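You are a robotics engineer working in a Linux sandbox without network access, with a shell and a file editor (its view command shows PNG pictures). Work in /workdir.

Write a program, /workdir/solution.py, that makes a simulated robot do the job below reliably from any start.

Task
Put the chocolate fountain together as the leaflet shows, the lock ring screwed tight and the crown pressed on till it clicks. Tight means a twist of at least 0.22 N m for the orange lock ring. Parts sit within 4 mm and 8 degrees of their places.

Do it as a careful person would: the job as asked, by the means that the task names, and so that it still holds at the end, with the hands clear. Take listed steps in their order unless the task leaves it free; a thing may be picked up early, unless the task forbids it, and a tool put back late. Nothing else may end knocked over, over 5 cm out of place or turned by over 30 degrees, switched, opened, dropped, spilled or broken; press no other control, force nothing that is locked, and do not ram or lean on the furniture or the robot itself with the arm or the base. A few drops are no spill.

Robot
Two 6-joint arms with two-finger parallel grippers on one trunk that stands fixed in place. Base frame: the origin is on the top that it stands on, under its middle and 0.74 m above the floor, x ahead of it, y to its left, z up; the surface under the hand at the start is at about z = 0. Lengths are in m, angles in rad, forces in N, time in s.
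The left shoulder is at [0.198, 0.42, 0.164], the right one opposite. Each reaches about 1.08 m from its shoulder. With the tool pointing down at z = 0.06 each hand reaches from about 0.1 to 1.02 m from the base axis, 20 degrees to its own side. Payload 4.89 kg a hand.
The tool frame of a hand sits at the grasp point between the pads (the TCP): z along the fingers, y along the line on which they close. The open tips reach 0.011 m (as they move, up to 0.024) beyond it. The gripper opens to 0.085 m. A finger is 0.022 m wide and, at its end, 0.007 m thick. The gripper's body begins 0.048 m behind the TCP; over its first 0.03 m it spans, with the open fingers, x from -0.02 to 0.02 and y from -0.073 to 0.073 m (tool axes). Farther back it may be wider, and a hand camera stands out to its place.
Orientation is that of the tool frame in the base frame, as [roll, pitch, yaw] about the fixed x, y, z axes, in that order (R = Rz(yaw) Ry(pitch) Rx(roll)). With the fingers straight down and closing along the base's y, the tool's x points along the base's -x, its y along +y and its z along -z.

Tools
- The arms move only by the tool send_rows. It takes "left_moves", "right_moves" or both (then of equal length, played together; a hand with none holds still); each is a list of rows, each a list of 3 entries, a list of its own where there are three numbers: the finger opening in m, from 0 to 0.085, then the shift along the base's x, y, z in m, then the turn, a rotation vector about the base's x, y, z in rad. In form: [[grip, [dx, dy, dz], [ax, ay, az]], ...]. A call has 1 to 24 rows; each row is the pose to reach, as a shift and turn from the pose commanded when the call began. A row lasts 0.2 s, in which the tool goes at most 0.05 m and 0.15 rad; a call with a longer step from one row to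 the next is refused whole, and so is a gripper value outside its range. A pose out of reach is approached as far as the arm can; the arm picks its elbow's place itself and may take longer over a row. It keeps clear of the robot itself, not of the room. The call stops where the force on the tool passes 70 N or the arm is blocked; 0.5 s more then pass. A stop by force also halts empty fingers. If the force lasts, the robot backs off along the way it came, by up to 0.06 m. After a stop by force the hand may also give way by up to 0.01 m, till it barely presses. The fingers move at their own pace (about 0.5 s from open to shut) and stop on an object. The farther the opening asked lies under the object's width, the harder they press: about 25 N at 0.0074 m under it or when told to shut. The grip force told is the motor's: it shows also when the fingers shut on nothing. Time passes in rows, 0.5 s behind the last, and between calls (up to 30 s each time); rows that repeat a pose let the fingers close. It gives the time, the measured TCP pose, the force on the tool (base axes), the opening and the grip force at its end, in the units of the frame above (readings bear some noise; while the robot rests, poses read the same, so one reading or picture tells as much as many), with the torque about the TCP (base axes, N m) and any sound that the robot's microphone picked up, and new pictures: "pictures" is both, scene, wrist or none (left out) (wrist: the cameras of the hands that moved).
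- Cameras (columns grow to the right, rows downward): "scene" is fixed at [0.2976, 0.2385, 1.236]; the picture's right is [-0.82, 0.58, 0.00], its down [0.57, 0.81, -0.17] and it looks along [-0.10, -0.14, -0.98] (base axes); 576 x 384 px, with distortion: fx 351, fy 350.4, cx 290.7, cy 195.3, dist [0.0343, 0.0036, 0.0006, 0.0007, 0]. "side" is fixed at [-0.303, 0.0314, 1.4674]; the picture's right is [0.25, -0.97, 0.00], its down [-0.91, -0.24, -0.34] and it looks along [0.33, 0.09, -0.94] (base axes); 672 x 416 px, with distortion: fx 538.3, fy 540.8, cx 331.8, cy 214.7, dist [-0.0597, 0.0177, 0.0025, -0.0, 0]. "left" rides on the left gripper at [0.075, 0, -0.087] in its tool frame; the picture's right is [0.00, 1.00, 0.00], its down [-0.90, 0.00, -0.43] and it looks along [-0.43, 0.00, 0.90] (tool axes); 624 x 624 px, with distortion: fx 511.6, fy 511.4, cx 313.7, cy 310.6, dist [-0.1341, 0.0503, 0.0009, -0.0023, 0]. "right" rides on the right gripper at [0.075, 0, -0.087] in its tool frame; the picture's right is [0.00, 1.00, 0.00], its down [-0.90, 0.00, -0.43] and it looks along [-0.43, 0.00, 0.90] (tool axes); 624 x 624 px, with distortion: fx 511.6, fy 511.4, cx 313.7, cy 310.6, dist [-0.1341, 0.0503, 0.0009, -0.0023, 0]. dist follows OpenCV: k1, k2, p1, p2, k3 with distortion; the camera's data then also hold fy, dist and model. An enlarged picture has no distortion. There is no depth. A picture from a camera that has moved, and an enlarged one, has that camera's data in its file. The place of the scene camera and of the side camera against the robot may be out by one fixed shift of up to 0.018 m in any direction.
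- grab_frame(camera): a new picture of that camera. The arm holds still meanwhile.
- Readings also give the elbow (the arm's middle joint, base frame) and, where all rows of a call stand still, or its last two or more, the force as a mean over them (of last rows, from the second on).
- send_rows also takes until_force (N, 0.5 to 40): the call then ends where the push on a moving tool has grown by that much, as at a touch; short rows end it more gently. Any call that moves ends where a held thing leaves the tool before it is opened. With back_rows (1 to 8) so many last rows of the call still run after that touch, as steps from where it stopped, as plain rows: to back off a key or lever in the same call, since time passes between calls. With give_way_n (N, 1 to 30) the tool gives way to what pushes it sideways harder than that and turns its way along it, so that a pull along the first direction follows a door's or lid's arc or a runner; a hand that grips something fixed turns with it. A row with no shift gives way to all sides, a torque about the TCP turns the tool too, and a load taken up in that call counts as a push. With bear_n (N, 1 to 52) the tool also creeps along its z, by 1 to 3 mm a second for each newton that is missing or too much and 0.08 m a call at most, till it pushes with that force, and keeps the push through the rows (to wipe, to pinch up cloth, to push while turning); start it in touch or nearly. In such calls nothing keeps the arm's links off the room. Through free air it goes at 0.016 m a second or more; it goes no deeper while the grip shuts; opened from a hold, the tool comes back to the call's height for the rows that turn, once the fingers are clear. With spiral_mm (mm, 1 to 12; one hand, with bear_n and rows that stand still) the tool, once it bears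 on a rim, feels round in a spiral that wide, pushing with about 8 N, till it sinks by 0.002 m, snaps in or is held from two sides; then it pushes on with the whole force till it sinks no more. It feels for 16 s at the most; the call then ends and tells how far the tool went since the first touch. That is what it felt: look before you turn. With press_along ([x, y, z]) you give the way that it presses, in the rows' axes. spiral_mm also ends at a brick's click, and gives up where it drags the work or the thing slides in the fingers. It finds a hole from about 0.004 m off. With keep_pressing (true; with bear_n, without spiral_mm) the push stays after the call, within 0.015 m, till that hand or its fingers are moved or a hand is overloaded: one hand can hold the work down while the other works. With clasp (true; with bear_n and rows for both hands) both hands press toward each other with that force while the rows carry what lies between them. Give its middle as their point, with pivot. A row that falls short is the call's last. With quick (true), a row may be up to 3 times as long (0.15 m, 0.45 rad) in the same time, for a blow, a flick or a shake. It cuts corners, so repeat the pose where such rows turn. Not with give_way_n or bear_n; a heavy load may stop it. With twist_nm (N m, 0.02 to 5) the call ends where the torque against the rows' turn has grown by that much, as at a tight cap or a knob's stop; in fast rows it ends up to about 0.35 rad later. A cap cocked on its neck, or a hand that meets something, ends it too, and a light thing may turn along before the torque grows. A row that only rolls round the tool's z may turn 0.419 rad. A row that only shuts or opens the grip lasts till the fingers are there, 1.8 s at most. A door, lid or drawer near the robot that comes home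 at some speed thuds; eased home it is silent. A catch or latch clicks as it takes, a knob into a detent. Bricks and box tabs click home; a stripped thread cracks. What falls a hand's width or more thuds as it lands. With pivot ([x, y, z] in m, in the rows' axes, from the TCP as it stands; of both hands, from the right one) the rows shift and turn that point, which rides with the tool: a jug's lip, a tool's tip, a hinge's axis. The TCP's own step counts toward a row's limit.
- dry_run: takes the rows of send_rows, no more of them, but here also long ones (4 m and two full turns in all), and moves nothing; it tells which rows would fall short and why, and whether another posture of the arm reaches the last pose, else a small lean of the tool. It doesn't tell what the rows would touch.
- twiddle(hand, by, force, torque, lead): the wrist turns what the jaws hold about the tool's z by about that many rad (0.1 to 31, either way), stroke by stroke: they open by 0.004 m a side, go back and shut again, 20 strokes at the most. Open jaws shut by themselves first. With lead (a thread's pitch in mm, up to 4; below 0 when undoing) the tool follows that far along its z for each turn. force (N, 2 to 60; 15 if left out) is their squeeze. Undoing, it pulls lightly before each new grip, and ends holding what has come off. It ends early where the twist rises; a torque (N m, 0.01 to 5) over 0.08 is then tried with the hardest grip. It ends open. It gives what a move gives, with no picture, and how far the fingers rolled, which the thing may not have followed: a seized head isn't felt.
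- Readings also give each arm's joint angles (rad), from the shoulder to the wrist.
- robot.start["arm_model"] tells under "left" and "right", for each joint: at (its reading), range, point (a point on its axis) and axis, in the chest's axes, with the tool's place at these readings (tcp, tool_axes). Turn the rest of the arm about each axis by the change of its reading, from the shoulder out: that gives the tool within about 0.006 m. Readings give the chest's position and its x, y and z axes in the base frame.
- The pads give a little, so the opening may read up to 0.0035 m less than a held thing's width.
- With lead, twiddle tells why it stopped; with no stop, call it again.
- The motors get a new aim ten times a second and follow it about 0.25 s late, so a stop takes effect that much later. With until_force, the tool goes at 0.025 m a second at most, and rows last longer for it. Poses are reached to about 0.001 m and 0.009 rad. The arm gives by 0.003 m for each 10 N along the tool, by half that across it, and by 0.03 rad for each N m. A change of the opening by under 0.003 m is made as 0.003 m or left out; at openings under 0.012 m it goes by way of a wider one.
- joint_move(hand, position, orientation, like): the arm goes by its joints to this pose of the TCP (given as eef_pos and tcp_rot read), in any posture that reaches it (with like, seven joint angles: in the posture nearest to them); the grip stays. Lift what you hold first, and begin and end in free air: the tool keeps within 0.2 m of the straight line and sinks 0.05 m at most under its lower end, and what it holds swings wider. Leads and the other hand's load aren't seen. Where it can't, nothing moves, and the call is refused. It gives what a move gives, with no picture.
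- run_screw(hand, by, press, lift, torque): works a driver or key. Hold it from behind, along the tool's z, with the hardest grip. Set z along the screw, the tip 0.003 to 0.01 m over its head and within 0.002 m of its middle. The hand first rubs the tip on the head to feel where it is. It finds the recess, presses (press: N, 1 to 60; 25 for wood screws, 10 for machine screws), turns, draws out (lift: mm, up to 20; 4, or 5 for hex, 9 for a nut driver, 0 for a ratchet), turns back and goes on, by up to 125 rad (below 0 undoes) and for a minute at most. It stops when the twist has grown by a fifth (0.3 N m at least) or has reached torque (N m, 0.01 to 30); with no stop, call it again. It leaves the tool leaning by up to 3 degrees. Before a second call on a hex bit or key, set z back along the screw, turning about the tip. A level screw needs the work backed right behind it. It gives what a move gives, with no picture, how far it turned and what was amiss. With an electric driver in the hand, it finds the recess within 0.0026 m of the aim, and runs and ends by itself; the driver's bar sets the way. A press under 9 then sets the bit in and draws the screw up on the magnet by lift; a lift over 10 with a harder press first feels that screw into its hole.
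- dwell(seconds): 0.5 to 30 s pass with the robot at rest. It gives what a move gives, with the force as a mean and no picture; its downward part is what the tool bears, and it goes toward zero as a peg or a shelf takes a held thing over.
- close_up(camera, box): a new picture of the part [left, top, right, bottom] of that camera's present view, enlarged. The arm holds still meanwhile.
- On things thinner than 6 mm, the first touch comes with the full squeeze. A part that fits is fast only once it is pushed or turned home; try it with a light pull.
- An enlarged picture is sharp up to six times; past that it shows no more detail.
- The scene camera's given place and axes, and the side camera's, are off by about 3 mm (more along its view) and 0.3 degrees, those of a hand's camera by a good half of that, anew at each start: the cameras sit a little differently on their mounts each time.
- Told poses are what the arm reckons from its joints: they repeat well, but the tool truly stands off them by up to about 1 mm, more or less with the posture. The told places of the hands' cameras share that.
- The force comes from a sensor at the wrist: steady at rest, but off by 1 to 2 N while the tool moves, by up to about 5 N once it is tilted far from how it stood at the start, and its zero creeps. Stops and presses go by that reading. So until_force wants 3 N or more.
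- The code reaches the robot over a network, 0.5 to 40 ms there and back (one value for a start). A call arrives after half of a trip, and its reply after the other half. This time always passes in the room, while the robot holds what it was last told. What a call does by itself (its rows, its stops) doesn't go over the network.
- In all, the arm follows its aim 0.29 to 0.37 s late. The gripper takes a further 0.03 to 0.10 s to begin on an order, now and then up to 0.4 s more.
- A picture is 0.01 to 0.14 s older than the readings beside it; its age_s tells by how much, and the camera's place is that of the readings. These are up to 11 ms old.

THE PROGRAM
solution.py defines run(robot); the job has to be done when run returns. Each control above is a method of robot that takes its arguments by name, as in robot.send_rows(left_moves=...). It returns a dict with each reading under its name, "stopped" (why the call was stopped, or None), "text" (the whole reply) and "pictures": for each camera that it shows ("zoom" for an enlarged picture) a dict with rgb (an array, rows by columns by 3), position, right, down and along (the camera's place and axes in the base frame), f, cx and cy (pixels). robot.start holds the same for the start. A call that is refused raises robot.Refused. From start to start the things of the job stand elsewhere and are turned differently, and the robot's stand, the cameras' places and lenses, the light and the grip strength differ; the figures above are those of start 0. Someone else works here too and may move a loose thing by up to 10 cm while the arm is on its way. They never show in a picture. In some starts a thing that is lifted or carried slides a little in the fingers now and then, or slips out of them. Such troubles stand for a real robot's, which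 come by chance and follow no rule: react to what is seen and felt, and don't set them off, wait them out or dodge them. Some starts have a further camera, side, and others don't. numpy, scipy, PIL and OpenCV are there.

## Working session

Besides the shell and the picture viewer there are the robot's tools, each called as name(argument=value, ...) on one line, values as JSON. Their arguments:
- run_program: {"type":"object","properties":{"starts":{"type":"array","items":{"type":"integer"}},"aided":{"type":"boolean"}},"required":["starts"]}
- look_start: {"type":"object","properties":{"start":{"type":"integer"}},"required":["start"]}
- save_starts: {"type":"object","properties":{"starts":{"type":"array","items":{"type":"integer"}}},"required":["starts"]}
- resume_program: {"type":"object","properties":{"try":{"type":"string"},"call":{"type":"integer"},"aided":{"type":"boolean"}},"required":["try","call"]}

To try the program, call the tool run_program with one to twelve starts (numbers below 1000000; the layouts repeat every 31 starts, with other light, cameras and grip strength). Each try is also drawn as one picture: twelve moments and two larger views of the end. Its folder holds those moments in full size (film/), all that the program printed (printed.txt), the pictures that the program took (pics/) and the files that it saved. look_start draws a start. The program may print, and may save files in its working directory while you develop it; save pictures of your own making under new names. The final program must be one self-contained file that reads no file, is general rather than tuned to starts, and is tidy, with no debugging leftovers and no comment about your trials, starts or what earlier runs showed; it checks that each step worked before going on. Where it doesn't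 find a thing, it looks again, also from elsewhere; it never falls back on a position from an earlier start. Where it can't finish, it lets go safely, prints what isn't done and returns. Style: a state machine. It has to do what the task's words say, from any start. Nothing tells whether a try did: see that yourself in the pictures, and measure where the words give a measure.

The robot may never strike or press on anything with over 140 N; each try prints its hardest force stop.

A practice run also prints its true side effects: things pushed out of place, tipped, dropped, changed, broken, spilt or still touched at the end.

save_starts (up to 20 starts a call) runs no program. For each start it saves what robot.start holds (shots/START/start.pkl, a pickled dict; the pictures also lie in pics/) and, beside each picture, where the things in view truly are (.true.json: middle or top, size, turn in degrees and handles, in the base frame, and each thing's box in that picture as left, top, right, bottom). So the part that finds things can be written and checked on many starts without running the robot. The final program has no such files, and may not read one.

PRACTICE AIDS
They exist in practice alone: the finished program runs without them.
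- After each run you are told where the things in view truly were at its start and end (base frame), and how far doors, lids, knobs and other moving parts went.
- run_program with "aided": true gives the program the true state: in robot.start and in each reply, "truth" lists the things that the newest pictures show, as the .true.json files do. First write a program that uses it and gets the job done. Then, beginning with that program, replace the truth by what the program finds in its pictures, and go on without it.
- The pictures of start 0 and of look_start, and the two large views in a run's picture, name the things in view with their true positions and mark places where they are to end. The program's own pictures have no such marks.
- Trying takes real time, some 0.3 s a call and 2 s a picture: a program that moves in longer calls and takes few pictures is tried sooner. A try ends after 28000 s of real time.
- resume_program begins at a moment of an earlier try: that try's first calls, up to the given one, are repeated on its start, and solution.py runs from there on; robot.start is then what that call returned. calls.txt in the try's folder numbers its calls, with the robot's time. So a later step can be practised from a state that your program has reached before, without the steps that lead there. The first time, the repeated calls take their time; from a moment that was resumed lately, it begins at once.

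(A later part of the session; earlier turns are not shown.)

```bash
cd /workdir; ls; wc -l src/*.py; cat build.sh; ls runs | tail -20
```

```text
__pycache__
allT.pkl
build.sh
cl.sh
data
det.pkl
dev.py
dev_drop.py
dev_fault.py
dev_flag.py
dev_log.py
dev_noise.py
dev_probe.py
dev_probe2.py
dev_survey.py
dev_views.py
ed.py
edges.py
ex1.py
ex2.py
ex3.py
ex4.py
ex5.py
ex6.py
fake.py
kin0.py
l2.sh
lay0.png
lay1.png
layouts.py
lg.sh
m.png
m2.png
meas.py
mont.py
pics
plan_m.txt
pr.sh
runs
shots
show.py
show_truth.py
snap
solution.py
src
start0
stats.py
t_aug.py
t_aug2.py
t_aug3.py
t_bundle.py
t_c.py
t_d.py
t_det.py
t_detplot.py
t_e.py
t_f.py
t_fake.py
t_false.py
t_fit.py
t_g.py
t_hold.py
t_house.py
t_leaf.py
t_lean.py
t_loc.py
t_m2.py
t_mast.py
t_plan.py
t_prof.py
t_reach.py
t_self.py
t_surv.py
xlib.py
   131 src/00_head.py
   208 src/10_parts.py
   281 src/15_vision.py
   140 src/20_robot_model.py
   154 src/30_room.py
   215 src/40_arm.py
   245 src/50_table.py
   114 src/55_search.py
   286 src/60_grips.py
   124 src/70_measure.py
   410 src/80_assembly.py
  2308 total
#!/bin/bash
# build.sh [extra files...] : src/*.py + extras -> solution.py
cd /workdir; cat src/*.py "$@" > solution.py; python3 -m pyflakes solution.py 2>/dev/null; python3 -c "import ast;ast.parse(open('solution.py').read())"; wc -l solution.py
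040_start19
040_start22
040_start26
040_start3
040_start5
040_start628
040_start641
041_start0
041_start12
041_start19
041_start21
041_start628
041_start8
042_start17
042_start18
042_start2
042_start25
042_start29
042_start628
042_start8
```

```bash
cd /workdir; sed -n 1,520p src/80_assembly.py
```

```text
# ------------------------------------------------------------------------------------------- the state machine

THREAD_START = 0.083        # the lock ring's foot rests here before it is screwed down
THREAD_PITCH_MM = 3.0
TIGHT = 0.35                # N m, well over the twist that the task asks for
HOME_PUSH = 35              # N, more than any push fit takes


class Assembly:
    """The job. Each state is a method that does one step, checks it and returns the next state.

    The main round, once for each part after the survey, and followed by finish:
        choose -> approach -> reach -> grasp -> carry -> align -> insert -> inspect -> choose
    A part that has to be stood up or handed over:     grasp -> set_down -> choose
    A column that has met the auger in vain:           carry -> set_down -> choose -> inspect (the auger)
    The lock ring:                                     inspect -> tighten (or loosen) -> inspect
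    A crown that has not clicked:                      inspect -> press -> inspect
    A setback in any state:                            recover -> carry, set_down, inspect, search or choose
    Too many setbacks:                                 give_up
    """

    SETBACKS = 12           # so many are put up with for each part; having to set it down counts as one

    def __init__(self, robot):
        self.robot = robot
        self.shop = Workplace(robot)
        self.part, self.arm, self.plan = BASIN, self.shop.arms[0], None
        self.setbacks, self.jams = Counter(), Counter()
        self.last_seen = None               # the pose in which the part was seen or held last
        self.secured = None                 # how the lock ring or the crown has been made fast, once it has
        self.auger_lean = None              # how far the auger's top stands off the axis, till the column meets it

    def run(self):
        state = self.survey
        while state is not None:
            state = self.attempt(state)
            if state is not None and self.setbacks[self.part] > self.SETBACKS:
                state = self.give_up()

    def attempt(self, state):
        """Whatever goes wrong counts as a setback, so that the program never ends with a part in the air."""
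        try:
            return state()
        except Exception as setback:
            self.note(setback)
            return self.recover

    def note(self, setback):
        print(f"{self.part.name}: {setback}")
        self.setbacks[self.part] += 1

    @property
    def clicked(self):
        """Has the crown clicked? From then on it is not to be lifted, for the column would come with it."""
        return self.part is CROWN and any("snap" in arm.sounds for arm in self.shop.arms)

    # Finding and taking a part

    def survey(self):
        """Look over the whole table for the leaflet and for all parts whose places are not known."""
        self.shop.park_both()
        Search(self.shop).run(self.shop.table.work_area, least=4)
        return self.choose

    def choose(self):
        """Pick the next part, the arm and the grip."""
        shop = self.shop
        if len(shop.fitted) == len(LEAFLET_ORDER):
            return self.finish
        self.part = LEAFLET_ORDER[len(shop.fitted)]
        if self.part not in shop.places or BASE not in shop.places:
            return self.survey
        if self.part is COLUMN and self.auger_lean is None and not shop.on_fountain(shop.places[COLUMN]):
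            self.part, self.last_seen = shop.fitted.pop(), shop.places[BASE]
            return self.inspect
        for arm in shop.arms:
            arm.sounds = ""
        self.plan = next_plan(shop)
        self.part = self.plan.grip.part
        self.take_over(self.plan.arm)
        return self.approach

    def take_over(self, arm):
        """Make this arm the working one, with the other out of its way."""
        self.shop.park(self.shop.other(arm))
        self.arm = arm
        if not arm.calibrated:
            calibrate(self.shop, arm)

    def approach(self):
        """Go over the part and measure where it is now."""
        self.arm.grip = self.plan.grip.opening
        self.shop.travel(self.arm, [self.plan.tool.raised(HOVER)])
        self.measure_part(tolerance=0.014)
        return self.reach

    def measure_part(self, tolerance):
        """Look at the part below the hand and aim the grip anew."""
        shop, part, plan = self.shop, self.part, self.plan
        before = self.last_seen = shop.places.pop(part)
        view = shop.look(self.arm)
        match = measure_fitted(shop, view, part) if shop.on_fountain(before) else view.locate_resting(part, before)
        if not match.confirms:
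            raise Setback("it is not where it was")
        shop.places[part] = match.pose
        aim = plan.tool
        plan.tool = min(plan.grip.tool_poses(match.pose), key=aim.angle_to)
        if length(plan.tool.p - aim.p) > tolerance:
            raise Setback("it has moved")

    def reach(self):
        """Lower the open fingers round the part, and see that it is still there."""
        arm, plan = self.arm, self.plan
        arm.move([plan.tool.raised(0.06), plan.tool.raised(0.032)], 0.5)
        if arm.feel(plan.tool, 0.025, 5):
            self.shop.note_bump(arm)
            raise Setback("the fingers met something on their way down")
        self.measure_part(tolerance=0.004)
        return self.grasp

    def grasp(self):
        """Shut the fingers, see by their opening that they hold the part, and lift it."""
        shop, arm, part, plan = self.shop, self.arm, self.part, self.plan
        arm.set_grip(0.0)
        if abs(arm.opening - plan.grip.width) > min(0.004, 0.15 * plan.grip.width):
            raise Setback(f"the fingers shut to {arm.opening / MM:.0f} mm")
        place = self.last_seen = shop.places.pop(part)
        shop.bumps.clear()
        meant = plan.grip.hold.pose
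        missed = arm.pose.inward(plan.tool.outward(meant.p)) - meant.p
        arm.hold = replace(plan.grip.hold, pose=meant.shifted([1, 0, 1] * missed))
        way_up = [arm.pose.shifted(shift) for shift in Chooser(shop, part).lift(place)]
        arm.move(way_up[:1], 0.2)
        arm.move(way_up[1:], 0.5)
        return self.carry if plan.spot is None else self.set_down

    def check_hold(self):
        """See that the part is still in the hand and, unless the fingers hide it, how it sits there."""
        arm = self.arm
        if not arm.grips(self.plan.grip.width):
            raise Setback("it is not in the hand")
        match = measure_hold(arm)
        if match.edges > 0.4:
            arm.hold.pose = arm.pose.relate(match.pose)

    def let_go(self, top):
        """Open the fingers and rise till they are clear above a height."""
        arm = self.arm
        arm.set_grip(self.plan.grip.opening)
        arm.hold = None
        arm.rise(max(0.06, top + 0.05 - arm.pose.p[2]), 0.4)

    def resting_spot(self):
        """Where the held part can be left: where it stood, or else on a free spot."""
        origin, spots = self.last_seen, Chooser(self.shop, self.part).free_spots(self.part.solid.radius)
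        stood_well = origin.stands and abs(origin.p[2] - self.part.floors[0]) < 0.003
        return origin.p if stood_well or not len(spots) else spots[0]

    def set_down(self):
        """Put the part on a free spot, to take it anew from there."""
        shop, arm, part, spot = self.shop, self.arm, self.part, self.plan.spot
        poses, costs = Chooser(shop, part).put_costs(arm, arm.hold, spot)
        planned = np.array([pose.angle_to(self.plan.put) < 0.13 for pose in poses])
        shop.travel(arm, [pose.raised(HOVER) for pose in arm.handiest(poses, costs - 2 * planned)])
        shop.look(arm)
        self.check_hold()
        high, near, down = (arm.hold.tool_for(spot + height * UP, arm.yaw) for height in (0.04, 0.008, -0.003))
        arm.move([high], 0.4)
        if not arm.feel(near, 0.02, 5):
            arm.feel(down, 0.006, 3)
        shop.places[part] = Pose(flat(arm.held_pose.p)) if arm.held_pose.stands else arm.held_pose
        self.let_go(part.solid.height)
        self.setbacks[part] += 1
        return self.choose

    # Fitting it

    def carry(self):
        """Bring the part over the fountain, to where the camera sees most of the fountain past it."""
        shop, arm, part = self.shop, self.arm, self.part
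        if part is COLUMN and self.auger_lean is None:
            self.plan.spot = self.resting_spot()
            return self.set_down
        poses, costs = Chooser(shop, part).put_costs(arm, arm.hold)
        rise = part.mouth + 0.02 - part.seat - arm.hold.shortfall()
        solid, place = stacked(shop.fitted).solid, shop.places[BASE]
        for pose in arm.handiest(poses, costs)[:8]:
            above = pose.raised(rise)
            points = place.outward(solid.outline(place.inward(above.carry(arm.mount).p), 16)[0])
            ahead = np.cross(pose.R[:, 1], UP)
            stands = [above.shifted(way * ahead + side * pose.R[:, 1] + lift * UP)
                      for way in np.arange(-0.1, 0.125, 0.01) for side in (0, -0.04, 0.04) for lift in (0, 0.03)]
            shares = shop.visible_shares(arm, stands, points, np.exp((points[:, 2] - solid.height) / 0.04))
            merits = shares + (shares > 0) - [2 * length(stand.p - above.p) for stand in stands]
            path = shop.path(arm, stands[merits.argmax()])
            if path:
                arm.move(path)
                return self.align
        raise Setback("there is no way to the fountain")

    def align(self):
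        """Measure both the part in the hand and the fountain in one picture, so that its errors cancel."""
        view = self.shop.look(self.arm)
        self.check_hold()
        sight_fountain(self.shop, view, self.shop.fitted)
        return self.insert

    def insert(self):
        """Lower the part along the fountain's axis till it sits."""
        shop, arm, part = self.shop, self.arm, self.part
        yaw, axis = arm.yaw, shop.places[BASE].p
        seat = (THREAD_START if part is RING else part.seat) + arm.hold.shortfall()
        entry = axis
        if part is COLUMN:
            entry, self.auger_lean = axis + self.auger_lean, None

        def at(height, over):
            return arm.hold.tool_for(over + height * UP, yaw)

        arm.move([at(max(arm.held_pose.p[2], part.mouth + 0.012), entry), at(part.mouth + 0.008, entry)], 0.3)
        way = [at(part.mouth - 0.012, entry), at(part.mouth - 0.04, axis)] if part is COLUMN else []
        stuck = any(arm.feel(pose, 0.02, 5) for pose in way + [at(seat + 0.005, axis)])
        slack = {RING: 0.004, CROWN: 0.006}.get(part, 0.009)
        on_rim = slack < arm.held_pose.p[2] - seat < (0.04 if part is COLUMN else np.inf)
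        if stuck and on_rim and self.jams[part] and not self.clicked:
            arm.stand(3, bear_n=8, spiral_mm=4, press_along=[0, 0, -1])
            axis = flat(arm.held_pose.p)
            stuck = arm.held_pose.p[2] > seat + 0.006 and arm.feel(at(seat + 0.005, axis), 0.02, 5)
        if not stuck:
            arm.feel(at(seat - (3 if part is CROWN else 1.2) * MM, axis), 0.006, 12 if part is CROWN else 4)
        short = arm.held_pose.p[2] - seat
        if short > slack and not self.clicked:
            self.jams[part] += 1
            if self.jams[part] % 2 == 0 and part is not AUGER:
                self.plan.spot = self.resting_spot()        # the next attempt begins with a new grip
            raise Setback(f"it stuck {short / MM:.0f} mm above its seat")
        self.secured = "clicked home" if self.clicked else None
        self.last_seen = arm.held_pose
        self.let_go(max(part.mouth, seat + part.solid.height))
        return self.inspect

    def upright_over_fountain(self, height, opening):
        """Bring a hand that points straight down over the fountain: the one with more room to turn there."""
        shop = self.shop
        poses = [Pose(shop.places[BASE].p + height * UP, tool_axes(yaw)) for yaw in YAWS]
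        shop.choose_berths()
        room = {}
        for arm in shop.arms:
            planner = shop.planner(arm, [BASE], opening=opening, other_parked=True)
            joints = arm.kinematics.solve_poses(poses)
            room[arm] = np.where(planner.barred(arm.joints, joints), -1.0, np.minimum(planner.clearance(joints), 0.01))
        self.take_over(max(shop.arms, key=lambda arm: np.maximum(room[arm], -0.03).mean() + 0.002 * (arm is self.arm)))
        arm = self.arm
        arm.grip = opening
        wrist = np.abs(arm.kinematics.solve_poses(poses)[:, 5])
        shop.travel(arm, [poses[i].raised(0.06) for i in np.argsort(wrist) if room[arm][i] > 0])

    def spin_ring(self, way, torque):
        """Reach round the lock ring and run it down its thread (way 1) or up (way -1), till it resists."""
        shop = self.shop
        grip = Grip.standing(RING, 0.0)
        self.upright_over_fountain(THREAD_START + grip.tool.p[2], grip.opening)
        arm = self.arm
        ring = measure_fitted(shop, shop.look(arm), RING)
        if not ring.confirms:
            raise Setback("it is not on the neck")
        tool = Pose(shop.places[BASE].p + (ring.pose.p[2] + grip.tool.p[2]) * UP, tool_axes(arm.yaw))
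        arm.move([tool.raised(0.02)], 0.4)
        if arm.feel(tool, 0.02, 6):
            raise Setback("the fingers do not get down round it")
        arm.reply = self.robot.twiddle(hand=arm.name, by=20 * way, force=15, torque=torque, lead=THREAD_PITCH_MM * way)

    def twist_ring(self):
        """Turn the ring on in small steps, bearing down so that the base stays put. Tells the twist that it holds."""
        arm = self.arm
        idle, twists = arm.read("moment")[2], [0.0]
        for opening in (RING.grip_width - 0.004, 0.0):
            arm.set_grip(opening)
            for _ in range(12):
                arm.send([Pose(arm.pose.p, turn(-0.02 * UP) @ arm.pose.R)], bear_n=8)
                twists.append(arm.read("moment")[2] - idle)
                if min(twists[-3:]) >= TIGHT:
                    return min(twists[-3:])
        return min(twists[-3:])

    def tighten(self):
        """Run the lock ring down, lightly at the first attempt, and twist it tight."""
        self.spin_ring(1, TIGHT if self.jams["thread"] else 0.06)
        twist = self.twist_ring()
        self.let_go(RING.mouth)
        if twist < TIGHT:
            self.jams["thread"] += 1
            raise Setback(f"it holds a twist of only {twist:.2f} N m")
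        self.secured = f"screwed tight with {twist:.2f} N m"
        return self.inspect

    def loosen(self):
        """Back off a ring that has gone tight above its seat, to start it anew."""
        self.note("it is tight above its seat")
        self.spin_ring(-1, 2.5 * TIGHT)
        self.let_go(RING.mouth)
        self.secured = None
        return self.inspect

    def press(self):
        """Push the crown with the fingertips on its rim, till it clicks or is felt to be home already."""
        opening = 2 * (CROWN.solid.radius - 4.5 * MM)
        height = CROWN.seat + CROWN.solid.height + fingertip(opening)
        self.upright_over_fountain(height, opening)
        arm = self.arm
        sight_fountain(self.shop, self.shop.look(arm), LEAFLET_ORDER)
        tool = Pose(self.shop.places[BASE].p + height * UP, tool_axes(arm.yaw))
        arm.move([tool.raised(0.015)], 0.3)
        home = any(arm.feel(tool.raised(-depth), 0.008, HOME_PUSH) or self.clicked for depth in (0.004, 0.02))
        arm.move([tool.raised(0.06)], 0.4)
        if not home:
            raise Setback("it was not under the fingertips")
        self.secured = "clicked home" if self.clicked else f"pushed home with {HOME_PUSH} N"
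        return self.inspect

    def inspect(self):
        """See from the side whether the part sits in its place."""
        shop, part = self.shop, self.part
        astray = None
        for view in side_views(shop, self.arm, part):
            match = measure_fitted(shop, view, part)
            if not match.confirms:
                continue
            rise = match.pose.p[2] - part.seat
            if part is RING and not self.secured and match.pose.p[2] < THREAD_START + 0.003:
                return self.tighten
            if part is CROWN and not self.secured and match.pose.lean < 0.2:
                return self.press
            if abs(rise) < 0.0035 and match.pose.lean < (0.125 if part is AUGER else 0.08):
                print(f"{part.name}: {self.secured or 'fitted'}, {rise / MM:+.1f} mm from its seat, "
                      f"leaning by {np.degrees(match.pose.lean):.1f} degrees")
                if part is AUGER:
                    self.auger_lean = flat(match.pose.axis) * part.solid.height
                shop.fitted.append(part)
                self.secured = self.last_seen = None
                return self.choose
            astray = match.pose
        if astray is None:
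            self.note("it is not on the fountain")
            return self.search
        if part is RING and self.secured:
            return self.loosen
        if self.clicked:
            raise Setback("it has clicked, but does not look home")
        shop.places[part], self.secured = astray, None
        raise Setback("it does not sit in its place")

    # Setbacks and endings

    def search(self):
        """Look for a part that is missing, first round where it was last."""
        table = self.shop.table
        near = length(table.points - flat(self.last_seen.p)) < 0.14 + self.part.solid.radius
        Search(self.shop).run(near + 0.02 * table.work_area, least=1)
        return self.choose

    def recover(self):
        """Get the hand clear after a setback, and pick the job up again."""
        shop, arm, part = self.shop, self.arm, self.part
        if arm.hold is not None and arm.grips(self.plan.grip.width) and not self.clicked:
            arm.rise(max(part.mouth + 0.02 - arm.held_pose.p[2], 0.01), 0.3)
            return self.carry if self.plan.spot is None else self.set_down
        if arm.hold is not None:
            self.last_seen, arm.hold = arm.held_pose, None
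            shop.fallen.add(part)
        if self.plan is not None:
            arm.set_grip(max(arm.grip, self.plan.grip.opening))
        if arm.pose.p[2] < 0.3:
            arm.rise(HOVER, 0.4)
        if part in shop.places or BASE not in shop.places or self.last_seen is None:
            return self.choose
        return self.inspect if length(flat(self.last_seen.p - shop.places[BASE].p)) < 0.11 else self.search

    def finish(self):
        """Look at the whole fountain once more, and get the hands clear."""
        shop = self.shop
        whole = any(sight_fountain(shop, view, shop.fitted) for view in side_views(shop, self.arm, MEDIUM_TIER))
        shop.park_both()
        print("The fountain is put together." if whole else "All parts are on, but the last look does not confirm it.")

    def give_up(self):
        """Put down what is held, get the hands clear, and tell what is not done."""
        for step in (self.recover, self.put_back, self.put_down_here, self.shop.park_both):
            self.attempt(step)
        left = [part.name for part in LEAFLET_ORDER if part not in self.shop.fitted]
        print("Not done: " + (", ".join(left) or "the last look at the fountain"))

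    def put_back(self):
        """Set a held part down out of the way."""
        if self.arm.hold is not None:
            self.plan.spot = self.resting_spot()
            self.set_down()

    def put_down_here(self):
        """Lower a part that is still held till it touches, and let go."""
        arm = self.arm
        if arm.hold is not None:
            arm.feel(arm.pose.raised(-arm.held_pose.p[2]), 0.02, 4)
            self.let_go(arm.held_pose.p[2] + self.part.solid.height)


def run(robot):
    Assembly(robot).run()
```

```bash
cd /workdir; cat src/40_arm.py src/50_table.py
```

```text
# ------------------------------------------------------------------------------------------------------ an arm

class Setback(Exception):
    """A step did not go as meant."""


class FellShort(Setback):
    """An arm did not get to where it was sent."""


@dataclass
class Hold:
    """A part between the fingers."""
    part: Part
    pose: Pose                  # its pose in the tool frame
    rest: Pose                  # the pose in which it is to be put down, were that at the origin

    def spheres(self):
        """Spheres (x, y, z, radius) that cover the part, in the tool frame."""
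        solid = self.part.solid
        if solid.slender:
            radius = solid.radius
            centres = np.linspace(radius, solid.height - radius, 9)[:, None] * UP
        else:
            radius = solid.height / 2
            centres = (solid.radius - 0.7 * radius) * circle(16) + radius * UP
        return np.column_stack([self.pose.outward(centres), np.full(len(centres), radius)])

    def tool_for(self, foot, yaw):
        """The tool pose, with this heading, that holds the part as it would rest on a point."""
        tool = self.rest.carry(self.pose.inverse)
        return Pose(foot, turn((yaw - np.arctan2(-tool.R[0, 1], tool.R[1, 1])) * UP)).carry(tool)

    def shortfall(self):
        """How far above its seat a tier has to be let go, lest the hand meet the top of the column."""
        if self.part.mouth < COLUMN.seat + COLUMN.solid.height - MM:
            return 0.0
        outline = np.concatenate(np.linspace(UNDERSIDE[:-1], UNDERSIDE[1:], 30))
        points = self.pose.inward(np.insert(outline, 1, 0.0, axis=1))
        lowest = points[length(points[:, :2]) < 0.016, 2].min(initial=1.0)
        return max(self.part.mouth + 3 * MM - lowest - self.part.seat, 0.0)


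def camera_of(picture):
    axes = np.stack([picture["right"], picture["down"], picture["along"]], axis=1)
    return Pose(np.array(picture["position"], float), Rotation.from_matrix(axes).as_matrix())


class Arm:
    """One arm with its fingers and its camera."""

    ROW_SHIFT, ROW_TURN, ROW_TIME, ROWS = 0.043, 0.125, 0.2, 24
    COARSE = 4                  # masks are worked out for every so many pixels

    def __init__(self, robot, name):
        self.robot, self.name = robot, name
        self.reply = robot.start
        self.kinematics = Kinematics(robot.start["arm_model"][name])
        self.grip = FULL_OPENING
        self.hold = None
        self.sounds = ""
        self.shunned = []           # postures that it has failed to get to
        picture = robot.start["pictures"][name]
        self.lens = Lens(picture)
        self.mount = self.pose.relate(camera_of(picture))
        self.calibrated = False
        rows, columns = np.mgrid[tuple(slice(self.COARSE / 2 - 0.5, size, self.COARSE) for size in self.lens.shape)]
        self.rays = self.lens.rays(np.column_stack([columns.ravel(), rows.ravel()])).reshape(*rows.shape, 3)

    def read(self, what):
        return np.array(self.reply[f"{self.name}_{what}"], float)

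    @property
    def pose(self):
        return Pose(self.read("eef_pos"), Rotation.from_euler("xyz", self.read("tcp_rot")).as_matrix())

    @property
    def joints(self):
        return Kinematics.six(self.read("joint angles"))

    @property
    def opening(self):
        return float(np.clip(self.read("grip_width"), 0, FULL_OPENING))

    @property
    def yaw(self):
        across = self.pose.R[:, 1]
        return np.arctan2(-across[0], across[1])

    @property
    def held_pose(self):
        return self.pose.carry(self.hold.pose)

    def grips(self, width):
        """Is something of this width between the shut fingers?"""
        return self.opening > width - 0.005

    def way_to(self, pose):
        """How far the joint that turns most has to turn to reach the pose."""
        return np.abs(self.kinematics.solve_poses([pose]) - self.joints).max()

    def handiest(self, poses, costs):
        """The poses of finite cost, the cheap and near ones first."""
        costs = costs + 0.06 * np.nan_to_num(np.abs(self.kinematics.solve_poses(poses) - self.joints)).sum(axis=1)
        return [poses[i] for i in np.argsort(costs) if costs[i] < np.inf]

    def send(self, rows, **options):
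        """Send a row for each of these tool poses. Tells why the call was stopped, if it was."""
        start = self.pose
        moves = [[self.grip, np.round(row.p - start.p, 5).tolist(), np.round(rotvec_of(row.R @ start.R.T), 5).tolist()]
                 for row in rows]
        self.reply = self.robot.send_rows(**{f"{self.name}_moves": moves}, **options)
        self.sounds += str(self.reply.get("heard") or "")
        return self.reply["stopped"]

    def stand(self, rows, **options):
        return self.send([self.pose] * rows, **options)

        self.grip = float(np.clip(opening, 0, FULL_OPENING))
        self.stand(2)

    def calls_along(self, poses, pace):
        """The rows of each call on the way through the poses. Each call starts and ends gently."""
        poses = [self.pose] + poses
        places = np.array([pose.p for pose in poses])
        axes = Rotation.from_matrix([pose.R for pose in poses])
        legs = np.maximum(length(np.diff(places, axis=0)) / self.ROW_SHIFT,
                          (axes[1:] * axes[:-1].inv()).magnitude() / self.ROW_TURN)
        gone = np.r_[0, np.cumsum(legs / pace + 1e-6)]
        ends = np.linspace(0, gone[-1], int(gone[-1] / (self.ROWS - 4)) + 2)
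        for begin, end in zip(ends, ends[1:]):
            count = int(end - begin) + (3 if end - begin > 0.5 else 1)
            speeds = np.minimum(np.minimum(np.arange(1, count + 1), np.arange(count, 0, -1)), 2)
            marks = np.minimum(begin + (end - begin) * np.cumsum(speeds) / speeds.sum(), end)
            spots = np.column_stack([np.interp(marks, gone, places[:, i]) for i in range(3)])
            yield [Pose(*row) for row in zip(spots, Slerp(gone, axes)(marks).as_matrix())]

    def follow(self, poses, pace=1.0, **options):
        """Go through the poses in turn. Tells why it was stopped, if it was."""
        way = [self.pose]
        for rows in self.calls_along(poses, pace):
            stopped = self.send(rows, **options)
            way += rows
            if stopped and "passed its limit" in stopped:
                self.retreat(way)
            if stopped:
                return stopped
            if length(self.pose.p - rows[-1].p) > 0.008 or self.pose.angle_to(rows[-1]) > 0.05:
                self.retreat(way)
                raise FellShort(f"the {self.name} arm fell short of its aim")
        return None

    def retreat(self, way):
        """Remember where on its way the arm could not go on, and go back a little."""
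        here = np.argmin([length(pose.p - self.pose.p) + 0.3 * pose.angle_to(self.pose) for pose in way])
        onward = np.nan_to_num(self.kinematics.solve_poses(way[:here + 4][-1:])[0] - self.joints)
        self.shunned.append(self.joints + Planner.SHUN * unit(onward))
        for rows in self.calls_along(way[max(here - 2, 0):here + 1][::-1], 0.5):
            self.send(rows)

    def move(self, poses, pace=1.0):
        """Follow poses through free air."""
        stopped = self.follow(poses, pace)
        if stopped:
            raise Setback(f"the {self.name} arm was stopped: {stopped}")

    def rise(self, height, pace):
        """Go straight up by a height, or as far as the arm gets."""
        poses = [self.pose.raised(rise) for rise in np.linspace(0, height, 11)[1:]]
        reachable = np.isfinite(self.kinematics.solve_poses(poses)[:, 0]).cumprod().sum()
        if reachable:
            with suppress(FellShort):
                self.move(poses[:reachable], pace)

    def feel(self, pose, speed, force):
        """Go slowly to a pose, or till a touch. Tells whether there was one."""
        stopped = self.follow([pose], speed * self.ROW_TIME / self.ROW_SHIFT, until_force=force)
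        if stopped and "as was asked" not in stopped:
            raise Setback(f"the {self.name} arm was stopped: {stopped}")
        return bool(stopped)

    def unshaded(self):
        """The mask of those pixels that neither the fingers nor what they hold can hide."""
        shade = np.zeros(self.lens.shape, np.uint8)
        for corners in finger_blocks(self.opening):
            pixels = self.lens.project(self.mount.inward(corners))
            cv2.fillConvexPoly(shade, cv2.convexHull(np.round(pixels).astype(np.int32)), 1)
        shade[[0, -1]] = shade[:, [0, -1]] = 1
        return cv2.dilate(shade, np.ones((7, 7))) == 0

    def enlarged(self, coarse_mask):
        """A mask over the camera's rays as one over its pixels, with a margin."""
        mask = cv2.dilate(coarse_mask.reshape(self.rays.shape[:2]).astype(np.uint8), np.ones((3, 3)))
        return cv2.resize(mask, self.lens.shape[::-1], interpolation=cv2.INTER_NEAREST) > 0

    def past_load(self):
        """The mask of those pixels that look past, or through the bore of, the part in the hand."""
        if self.hold is None:
            return np.ones(self.lens.shape, bool)
        camera = self.hold.pose.relate(self.mount)
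        far = camera.outward(0.4 * self.rays.reshape(-1, 3))
        pieces = [self.hold.part.solid.blocks(camera.p, piece) for piece in np.array_split(far, 12)]
        return ~self.enlarged(np.concatenate(pieces))

    def view(self, clear):
        """The picture of the last reply."""
        return View(self.lens, self.pose.carry(self.mount), self.reply["pictures"][self.name]["rgb"], clear)

    def gazing(self, point, distance, yaw, slant):
        """The tool pose from which the camera looks at a point, slanting forward from the vertical."""
        axes = tool_axes(yaw, slant - GAZE)
        return Pose(point - distance * tool_axes(yaw, slant)[:, 2] - axes @ self.mount.p, axes)


# ------------------------------------------------------------------------------------- what is on the table

SIGHT = 0.76                # up to this distance a hand's camera tells the parts apart


class TableMap:
    """Which cells of the table top the cameras have seen from near enough, and which were bare."""

    CELL = 0.01

    def __init__(self):
        x, y = np.meshgrid(np.arange(-0.15, 1.0, self.CELL), np.arange(-1.0, 1.1, self.CELL), indexing="ij")
        self.points = np.stack([x, y, 0 * x], axis=-1)
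        self.work_area = (1.0 * ((x > 0) & (x < 0.62) & (y > -0.55) & (y < 0.72))
                          + 0.25 * ((x > -0.08) & (x < 0.8) & (y > -0.65) & (y < 0.85)))
        self.searched = np.zeros(x.shape, bool)
        self.bare = np.zeros(x.shape, bool)

    def note(self, view):
        pixels = view.project(self.points)
        self.bare |= pick(view.clear & view.colours["table"], pixels)
        well_inside = cv2.erode(view.clear.astype(np.uint8), np.ones((31, 31))) > 0
        self.searched |= pick(well_inside, pixels) & (length(self.points - view.camera.p) < SIGHT)

    def at(self, layer, points):
        return pick(layer.T, (points[..., :2] - self.points[0, 0, :2]) / self.CELL)

    def solid_patches(self):
        """The middles of the patches of bare table that are too big to be specks."""
        return self.points[cv2.erode(self.bare.astype(np.uint8), np.ones((5, 5))) > 0]

    def find_leaflet(self, views):
        """The leaflet's pose, from where the lower and side edges of its face stand out against the table; or None."""
        ahead, across, _ = np.eye(3)
        lower, side = np.linspace(-0.2, 0.2, 12)[:, None] * across, np.linspace(0.1, 0.65, 12)[:, None] * LEAFLET_TOP
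        edges = np.array([lower, side + LEAFLET_WIDTH / 2 * across, side - LEAFLET_WIDTH / 2 * across])
        inward = 0.011 * np.array([ahead, -across, across])[:, None]
        places = self.points[np.all(np.abs(self.points[..., :2] - [0.55, 0]) < [0.25, 0.6], axis=-1)]
        yaws = np.radians(np.arange(-36, 37, 2))
        shares = np.zeros((len(yaws), len(places), 3))
        for share, yaw in zip(shares, yaws):
            on, off = (places[:, None, None] + (edges + way * inward) @ turn(yaw * UP).T for way in (1, -1))
            possible = self.at(self.bare, 2 * on[:, 0] - off[:, 0]).sum(axis=1) < 2
            stands_out = table_shows = False
            for view in views:
                table = view.clear & view.colours["table"]
                inside, outside = view.project(on[possible]), view.project(off[possible])
                stands_out |= pick(view.clear & ~table, inside) & pick(table, outside)
                table_shows |= pick(table, inside)
            share[possible] = np.mean(stands_out - 3.0 * table_shows, axis=2)
        merits = np.minimum(shares[..., 0], shares[..., 1:].max(axis=2)) + 0.2 * shares.sum(axis=2)
        if merits.max() < 0.6:
            return None
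        best_yaws, best_places = np.nonzero(merits > merits.max() - 0.05)
        return Pose(places[best_places].mean(axis=0), turn(yaws[best_yaws].mean() * UP))


class Workplace:
    """Both arms and what is known of the things round them."""

    # Joint angles that keep an arm out of the way: turned outward, or else drawn up high.
    BERTHS = np.array([[np.radians(heading), -0.15, elbow, elbow - 0.15, np.pi / 2, 0.0]
                       for elbow, headings in ((1.55, (-50, -35, -70)), (1.0, (-20, -90, -5, 15, 35, 50)))
                       for heading in headings])

    def __init__(self, robot):
        self.robot = robot
        self.arms = [Arm(robot, "left"), Arm(robot, "right")]
        self.table = TableMap()
        self.leaflet = None
        self.places = {}            # the poses of the loose parts and of the base
        self.fallen = set()         # parts that have slipped out of the fingers
        self.bumps = []             # thin posts where the fingers have met something
        self.fitted = [BASE]
        self.berths = {}
        reached = np.vstack([self.spheres_of(arm, arm.joints)[0] for arm in self.arms])[:, :2]
        self.bounds = np.array([[-1.0, min(reached[:, 1].min() - 0.12, -0.72)],
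                                np.maximum(reached.max(axis=0) + 0.06, [0.72, 0.65])])

    def other(self, arm):
        return self.arms[1 - self.arms.index(arm)]

    @staticmethod
    def spheres_of(arm, joints):
        """Centres and radii of spheres that cover an arm's links and its hand."""
        places, axes, capsules = arm.kinematics.forward(joints[None])
        centres, radii = beads(capsules, list(range(8)), 7)
        hand = hand_spheres(arm.opening)
        return np.vstack([centres[0], places + hand[:, :3] @ axes[0].T]), np.r_[radii, hand[:, 3]]

    def screens(self, arm, joints):
        """Spheres that can block the view of an arm in this posture: its links, the other arm and the mast."""
        mast = beads(MAST, list(range(6)), 24)
        own = beads(arm.kinematics.forward(joints[None])[2], list(range(5)), 9)
        centres, radii = self.spheres_of(self.other(arm), self.other(arm).joints)
        return np.vstack([mast[0][0], own[0][0], centres]), np.r_[mast[1], own[1], radii]

    def on_fountain(self, pose):
        return length(flat(pose.p - self.places[BASE].p)) < 0.02

    def note_bump(self, arm):
        """Either finger may have met it."""
        for side in (-1, 1):
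            x, y, z = arm.pose.outward([0, side * (arm.opening / 2 + 0.01), fingertip(arm.opening)])
            self.bumps.append((x, y, MM, z))

    def posts(self, without=()):
        """Upright cylinders (x, y, radius, height) that cover the fountain, the loose parts and the bumps."""
        posts = list(self.bumps)
        for part, pose in self.places.items():
            if part in without:
                continue
            if pose.lean > 0.3:
                spots = pose.outward(np.linspace(0, part.solid.height, 8)[:, None] * UP)
                posts += [(x, y, part.solid.radius, z + part.solid.radius) for x, y, z in spots]
            else:
                pieces = [(piece, piece.seat) for piece in self.fitted] if part is BASE else [(part, pose.p[2])]
                posts += [(*pose.p[:2], radius, foot + height)
                          for piece, foot in pieces for radius, height in piece.solid.steps]
        return np.array(posts)

    def planner(self, arm, without=(), hold=None, opening=None, other_parked=False):
        """A planner for the arm as it is, or with another load or opening, or with the other arm parked."""
        other = self.other(arm)
        places, axes, links = other.kinematics.forward((self.berths[other] if other_parked else other.joints)[None])
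        hand = hand_spheres(other.opening)
        if other.hold is not None:
            hand = np.vstack([hand, other.hold.spheres()])
        balls = (places + hand[:, :3] @ axes[0].T)[None]
        capsules = tuple(np.hstack(both) for both in zip(links, (balls, balls, hand[:, 3])))
        hold = hold or arm.hold
        rooms = [Room(capsules, self.posts(left_out), self.leaflet, self.bounds) for left_out in ((), without)]
        opening = arm.opening if opening is None else opening
        return Planner(arm.kinematics, arm.shunned, *rooms, opening, hold and hold.spheres())

    def path(self, arm, goal):
        """Tool poses that lead the arm to the goal, or None."""
        joints = arm.kinematics.solve_poses([goal])[0]
        route = None if np.isnan(joints[0]) else self.planner(arm).route(arm.joints, joints)
        if route is None:
            return None
        places, axes, _ = arm.kinematics.forward(route)
        return [Pose(*pose) for pose in zip(places[1:-1], axes[1:-1])] + [goal]

    def travel(self, arm, goals):
        """Take the arm to the first of the goals that there is a way to, and tell which that is."""
        for goal in goals:
            path = self.path(arm, goal)
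            if path:
                arm.move(path)
                return goal
        raise Setback(f"the {arm.name} arm finds no way")

    def foreseen(self, part, done=False):
        """The workplace as it will be when a part's turn has come, or when it is done."""
        later = copy(self)
        later.fitted = LEAFLET_ORDER[:LEAFLET_ORDER.index(part) + done]
        later.places = {other: pose for other, pose in self.places.items() if other not in later.fitted[1:]}
        return later

    def free_berths(self, arm):
        """The berths that the arm has a way to, and that the fountain will not grow into."""
        now, later = self.planner(arm), self.foreseen(CROWN, done=True).planner(arm)
        free = np.minimum(now.clearance(self.BERTHS), later.clearance(self.BERTHS)) > 0.002
        return (joints for joints in self.BERTHS[free] if now.route(arm.joints, joints) is not None)

    def choose_berths(self):
        for arm in self.arms:
            self.berths[arm] = next(self.free_berths(arm), arm.joints)

    def berthings(self):
        """Set the berths in each of the possible ways in turn, the best first."""
        self.choose_berths()
        yield
        for berths in zip_longest(*(islice(self.free_berths(arm), 1, None) for arm in self.arms)):
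            self.berths.update({arm: berth for arm, berth in zip(self.arms, berths) if berth is not None})
            yield

    def park(self, arm):
        if np.abs(self.berths[arm] - arm.joints).max() > 0.05:
            places, axes, _ = arm.kinematics.forward(self.berths[arm][None])
            self.travel(arm, [Pose(places[0], axes[0])])

    def park_both(self):
        """One arm may have to make way before the other can get to its best berth."""
        for arm in self.arms + self.arms[:1]:
            self.choose_berths()
            self.park(arm)

    def look(self, arm):
        """A new view from the arm's camera. The part in its hand counts as hiding what is behind it."""
        arm.stand(1, pictures="wrist")
        camera = arm.pose.carry(arm.mount)
        robot_parts = screened(camera.p, camera.outward(arm.rays.reshape(-1, 3)), *self.screens(arm, arm.joints))
        view = arm.view(arm.unshaded() & arm.past_load() & ~arm.enlarged(robot_parts))
        self.table.note(view)
        return view

    def visible_shares(self, arm, poses, points, weights, margin=1):
        """Which share of the weighted points the camera would see from each tool pose; 0 if it can't go there."""
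        joints = arm.kinematics.solve_poses(poses)
        clear = cv2.erode((arm.unshaded() & arm.past_load()).astype(np.uint8), np.ones((margin, margin))) > 0
        shares = np.zeros(len(poses))
        for i in np.flatnonzero(self.planner(arm).clearance(joints) > 0.005):
            camera = poses[i].carry(arm.mount)
            pixels = arm.lens.project(camera.inward(points))
            shown = np.flatnonzero(pick(clear, pixels) & (length(points - camera.p) < SIGHT))
            shares[i] = weights[shown][~screened(camera.p, points[shown], *self.screens(arm, joints[i]))].sum()
        return shares / weights.sum()

    def overlook(self, wanted, earlier):
        """Take a view from high up, and from elsewhere than the earlier ones, that shows most of the wanted cells."""
        points, weights = (layer[::3, ::3][wanted[::3, ::3] > 0] for layer in (self.table.points, wanted))
        offers = []
        for arm in self.arms:
            poses = [arm.gazing(np.array([x, y, 0.0]), 0.56, yaw, slant)
                     for x in (0.1, 0.25, 0.4, 0.55) for y in np.arange(-0.5, 0.7, 0.165)
                     for yaw in np.arange(8) * np.pi / 4 for slant in (0.0, 0.35)]
            poses = [pose for pose in poses if all(length(pose.outward(arm.mount.p) - view.camera.p) > 0.08
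                                                   for view in earlier)]
            shares = self.visible_shares(arm, poses, points, weights, 33)
            offers += [(share / (1 + 0.08 * arm.way_to(pose)), arm, pose)
                       for share, pose in zip(shares, poses) if share > 0]
        view = self.look_from_best(offers)
        if view is None:
            raise Setback("no camera gets to where it is needed")
        return view

    def look_from_best(self, offers):
        """A view from the best of the offered (merit, arm, tool pose) that there is a way to; or None."""
        for _, arm, pose in sorted(offers, key=lambda offer: -offer[0])[:12]:
            path = self.path(arm, pose)
            if path:
                arm.move(path)
                return self.look(arm)
        return None

    def update_bounds(self):
        """Let the arms go as far as the table has been seen to reach, since walls may stand beyond it."""
        patches = self.table.solid_patches()[:, :2]
        if len(patches):
            self.bounds[0, 1] = min(self.bounds[0, 1], patches[:, 1].min() - 0.15)
            self.bounds[1] = np.maximum(self.bounds[1], patches.max(axis=0) + 0.03)
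```

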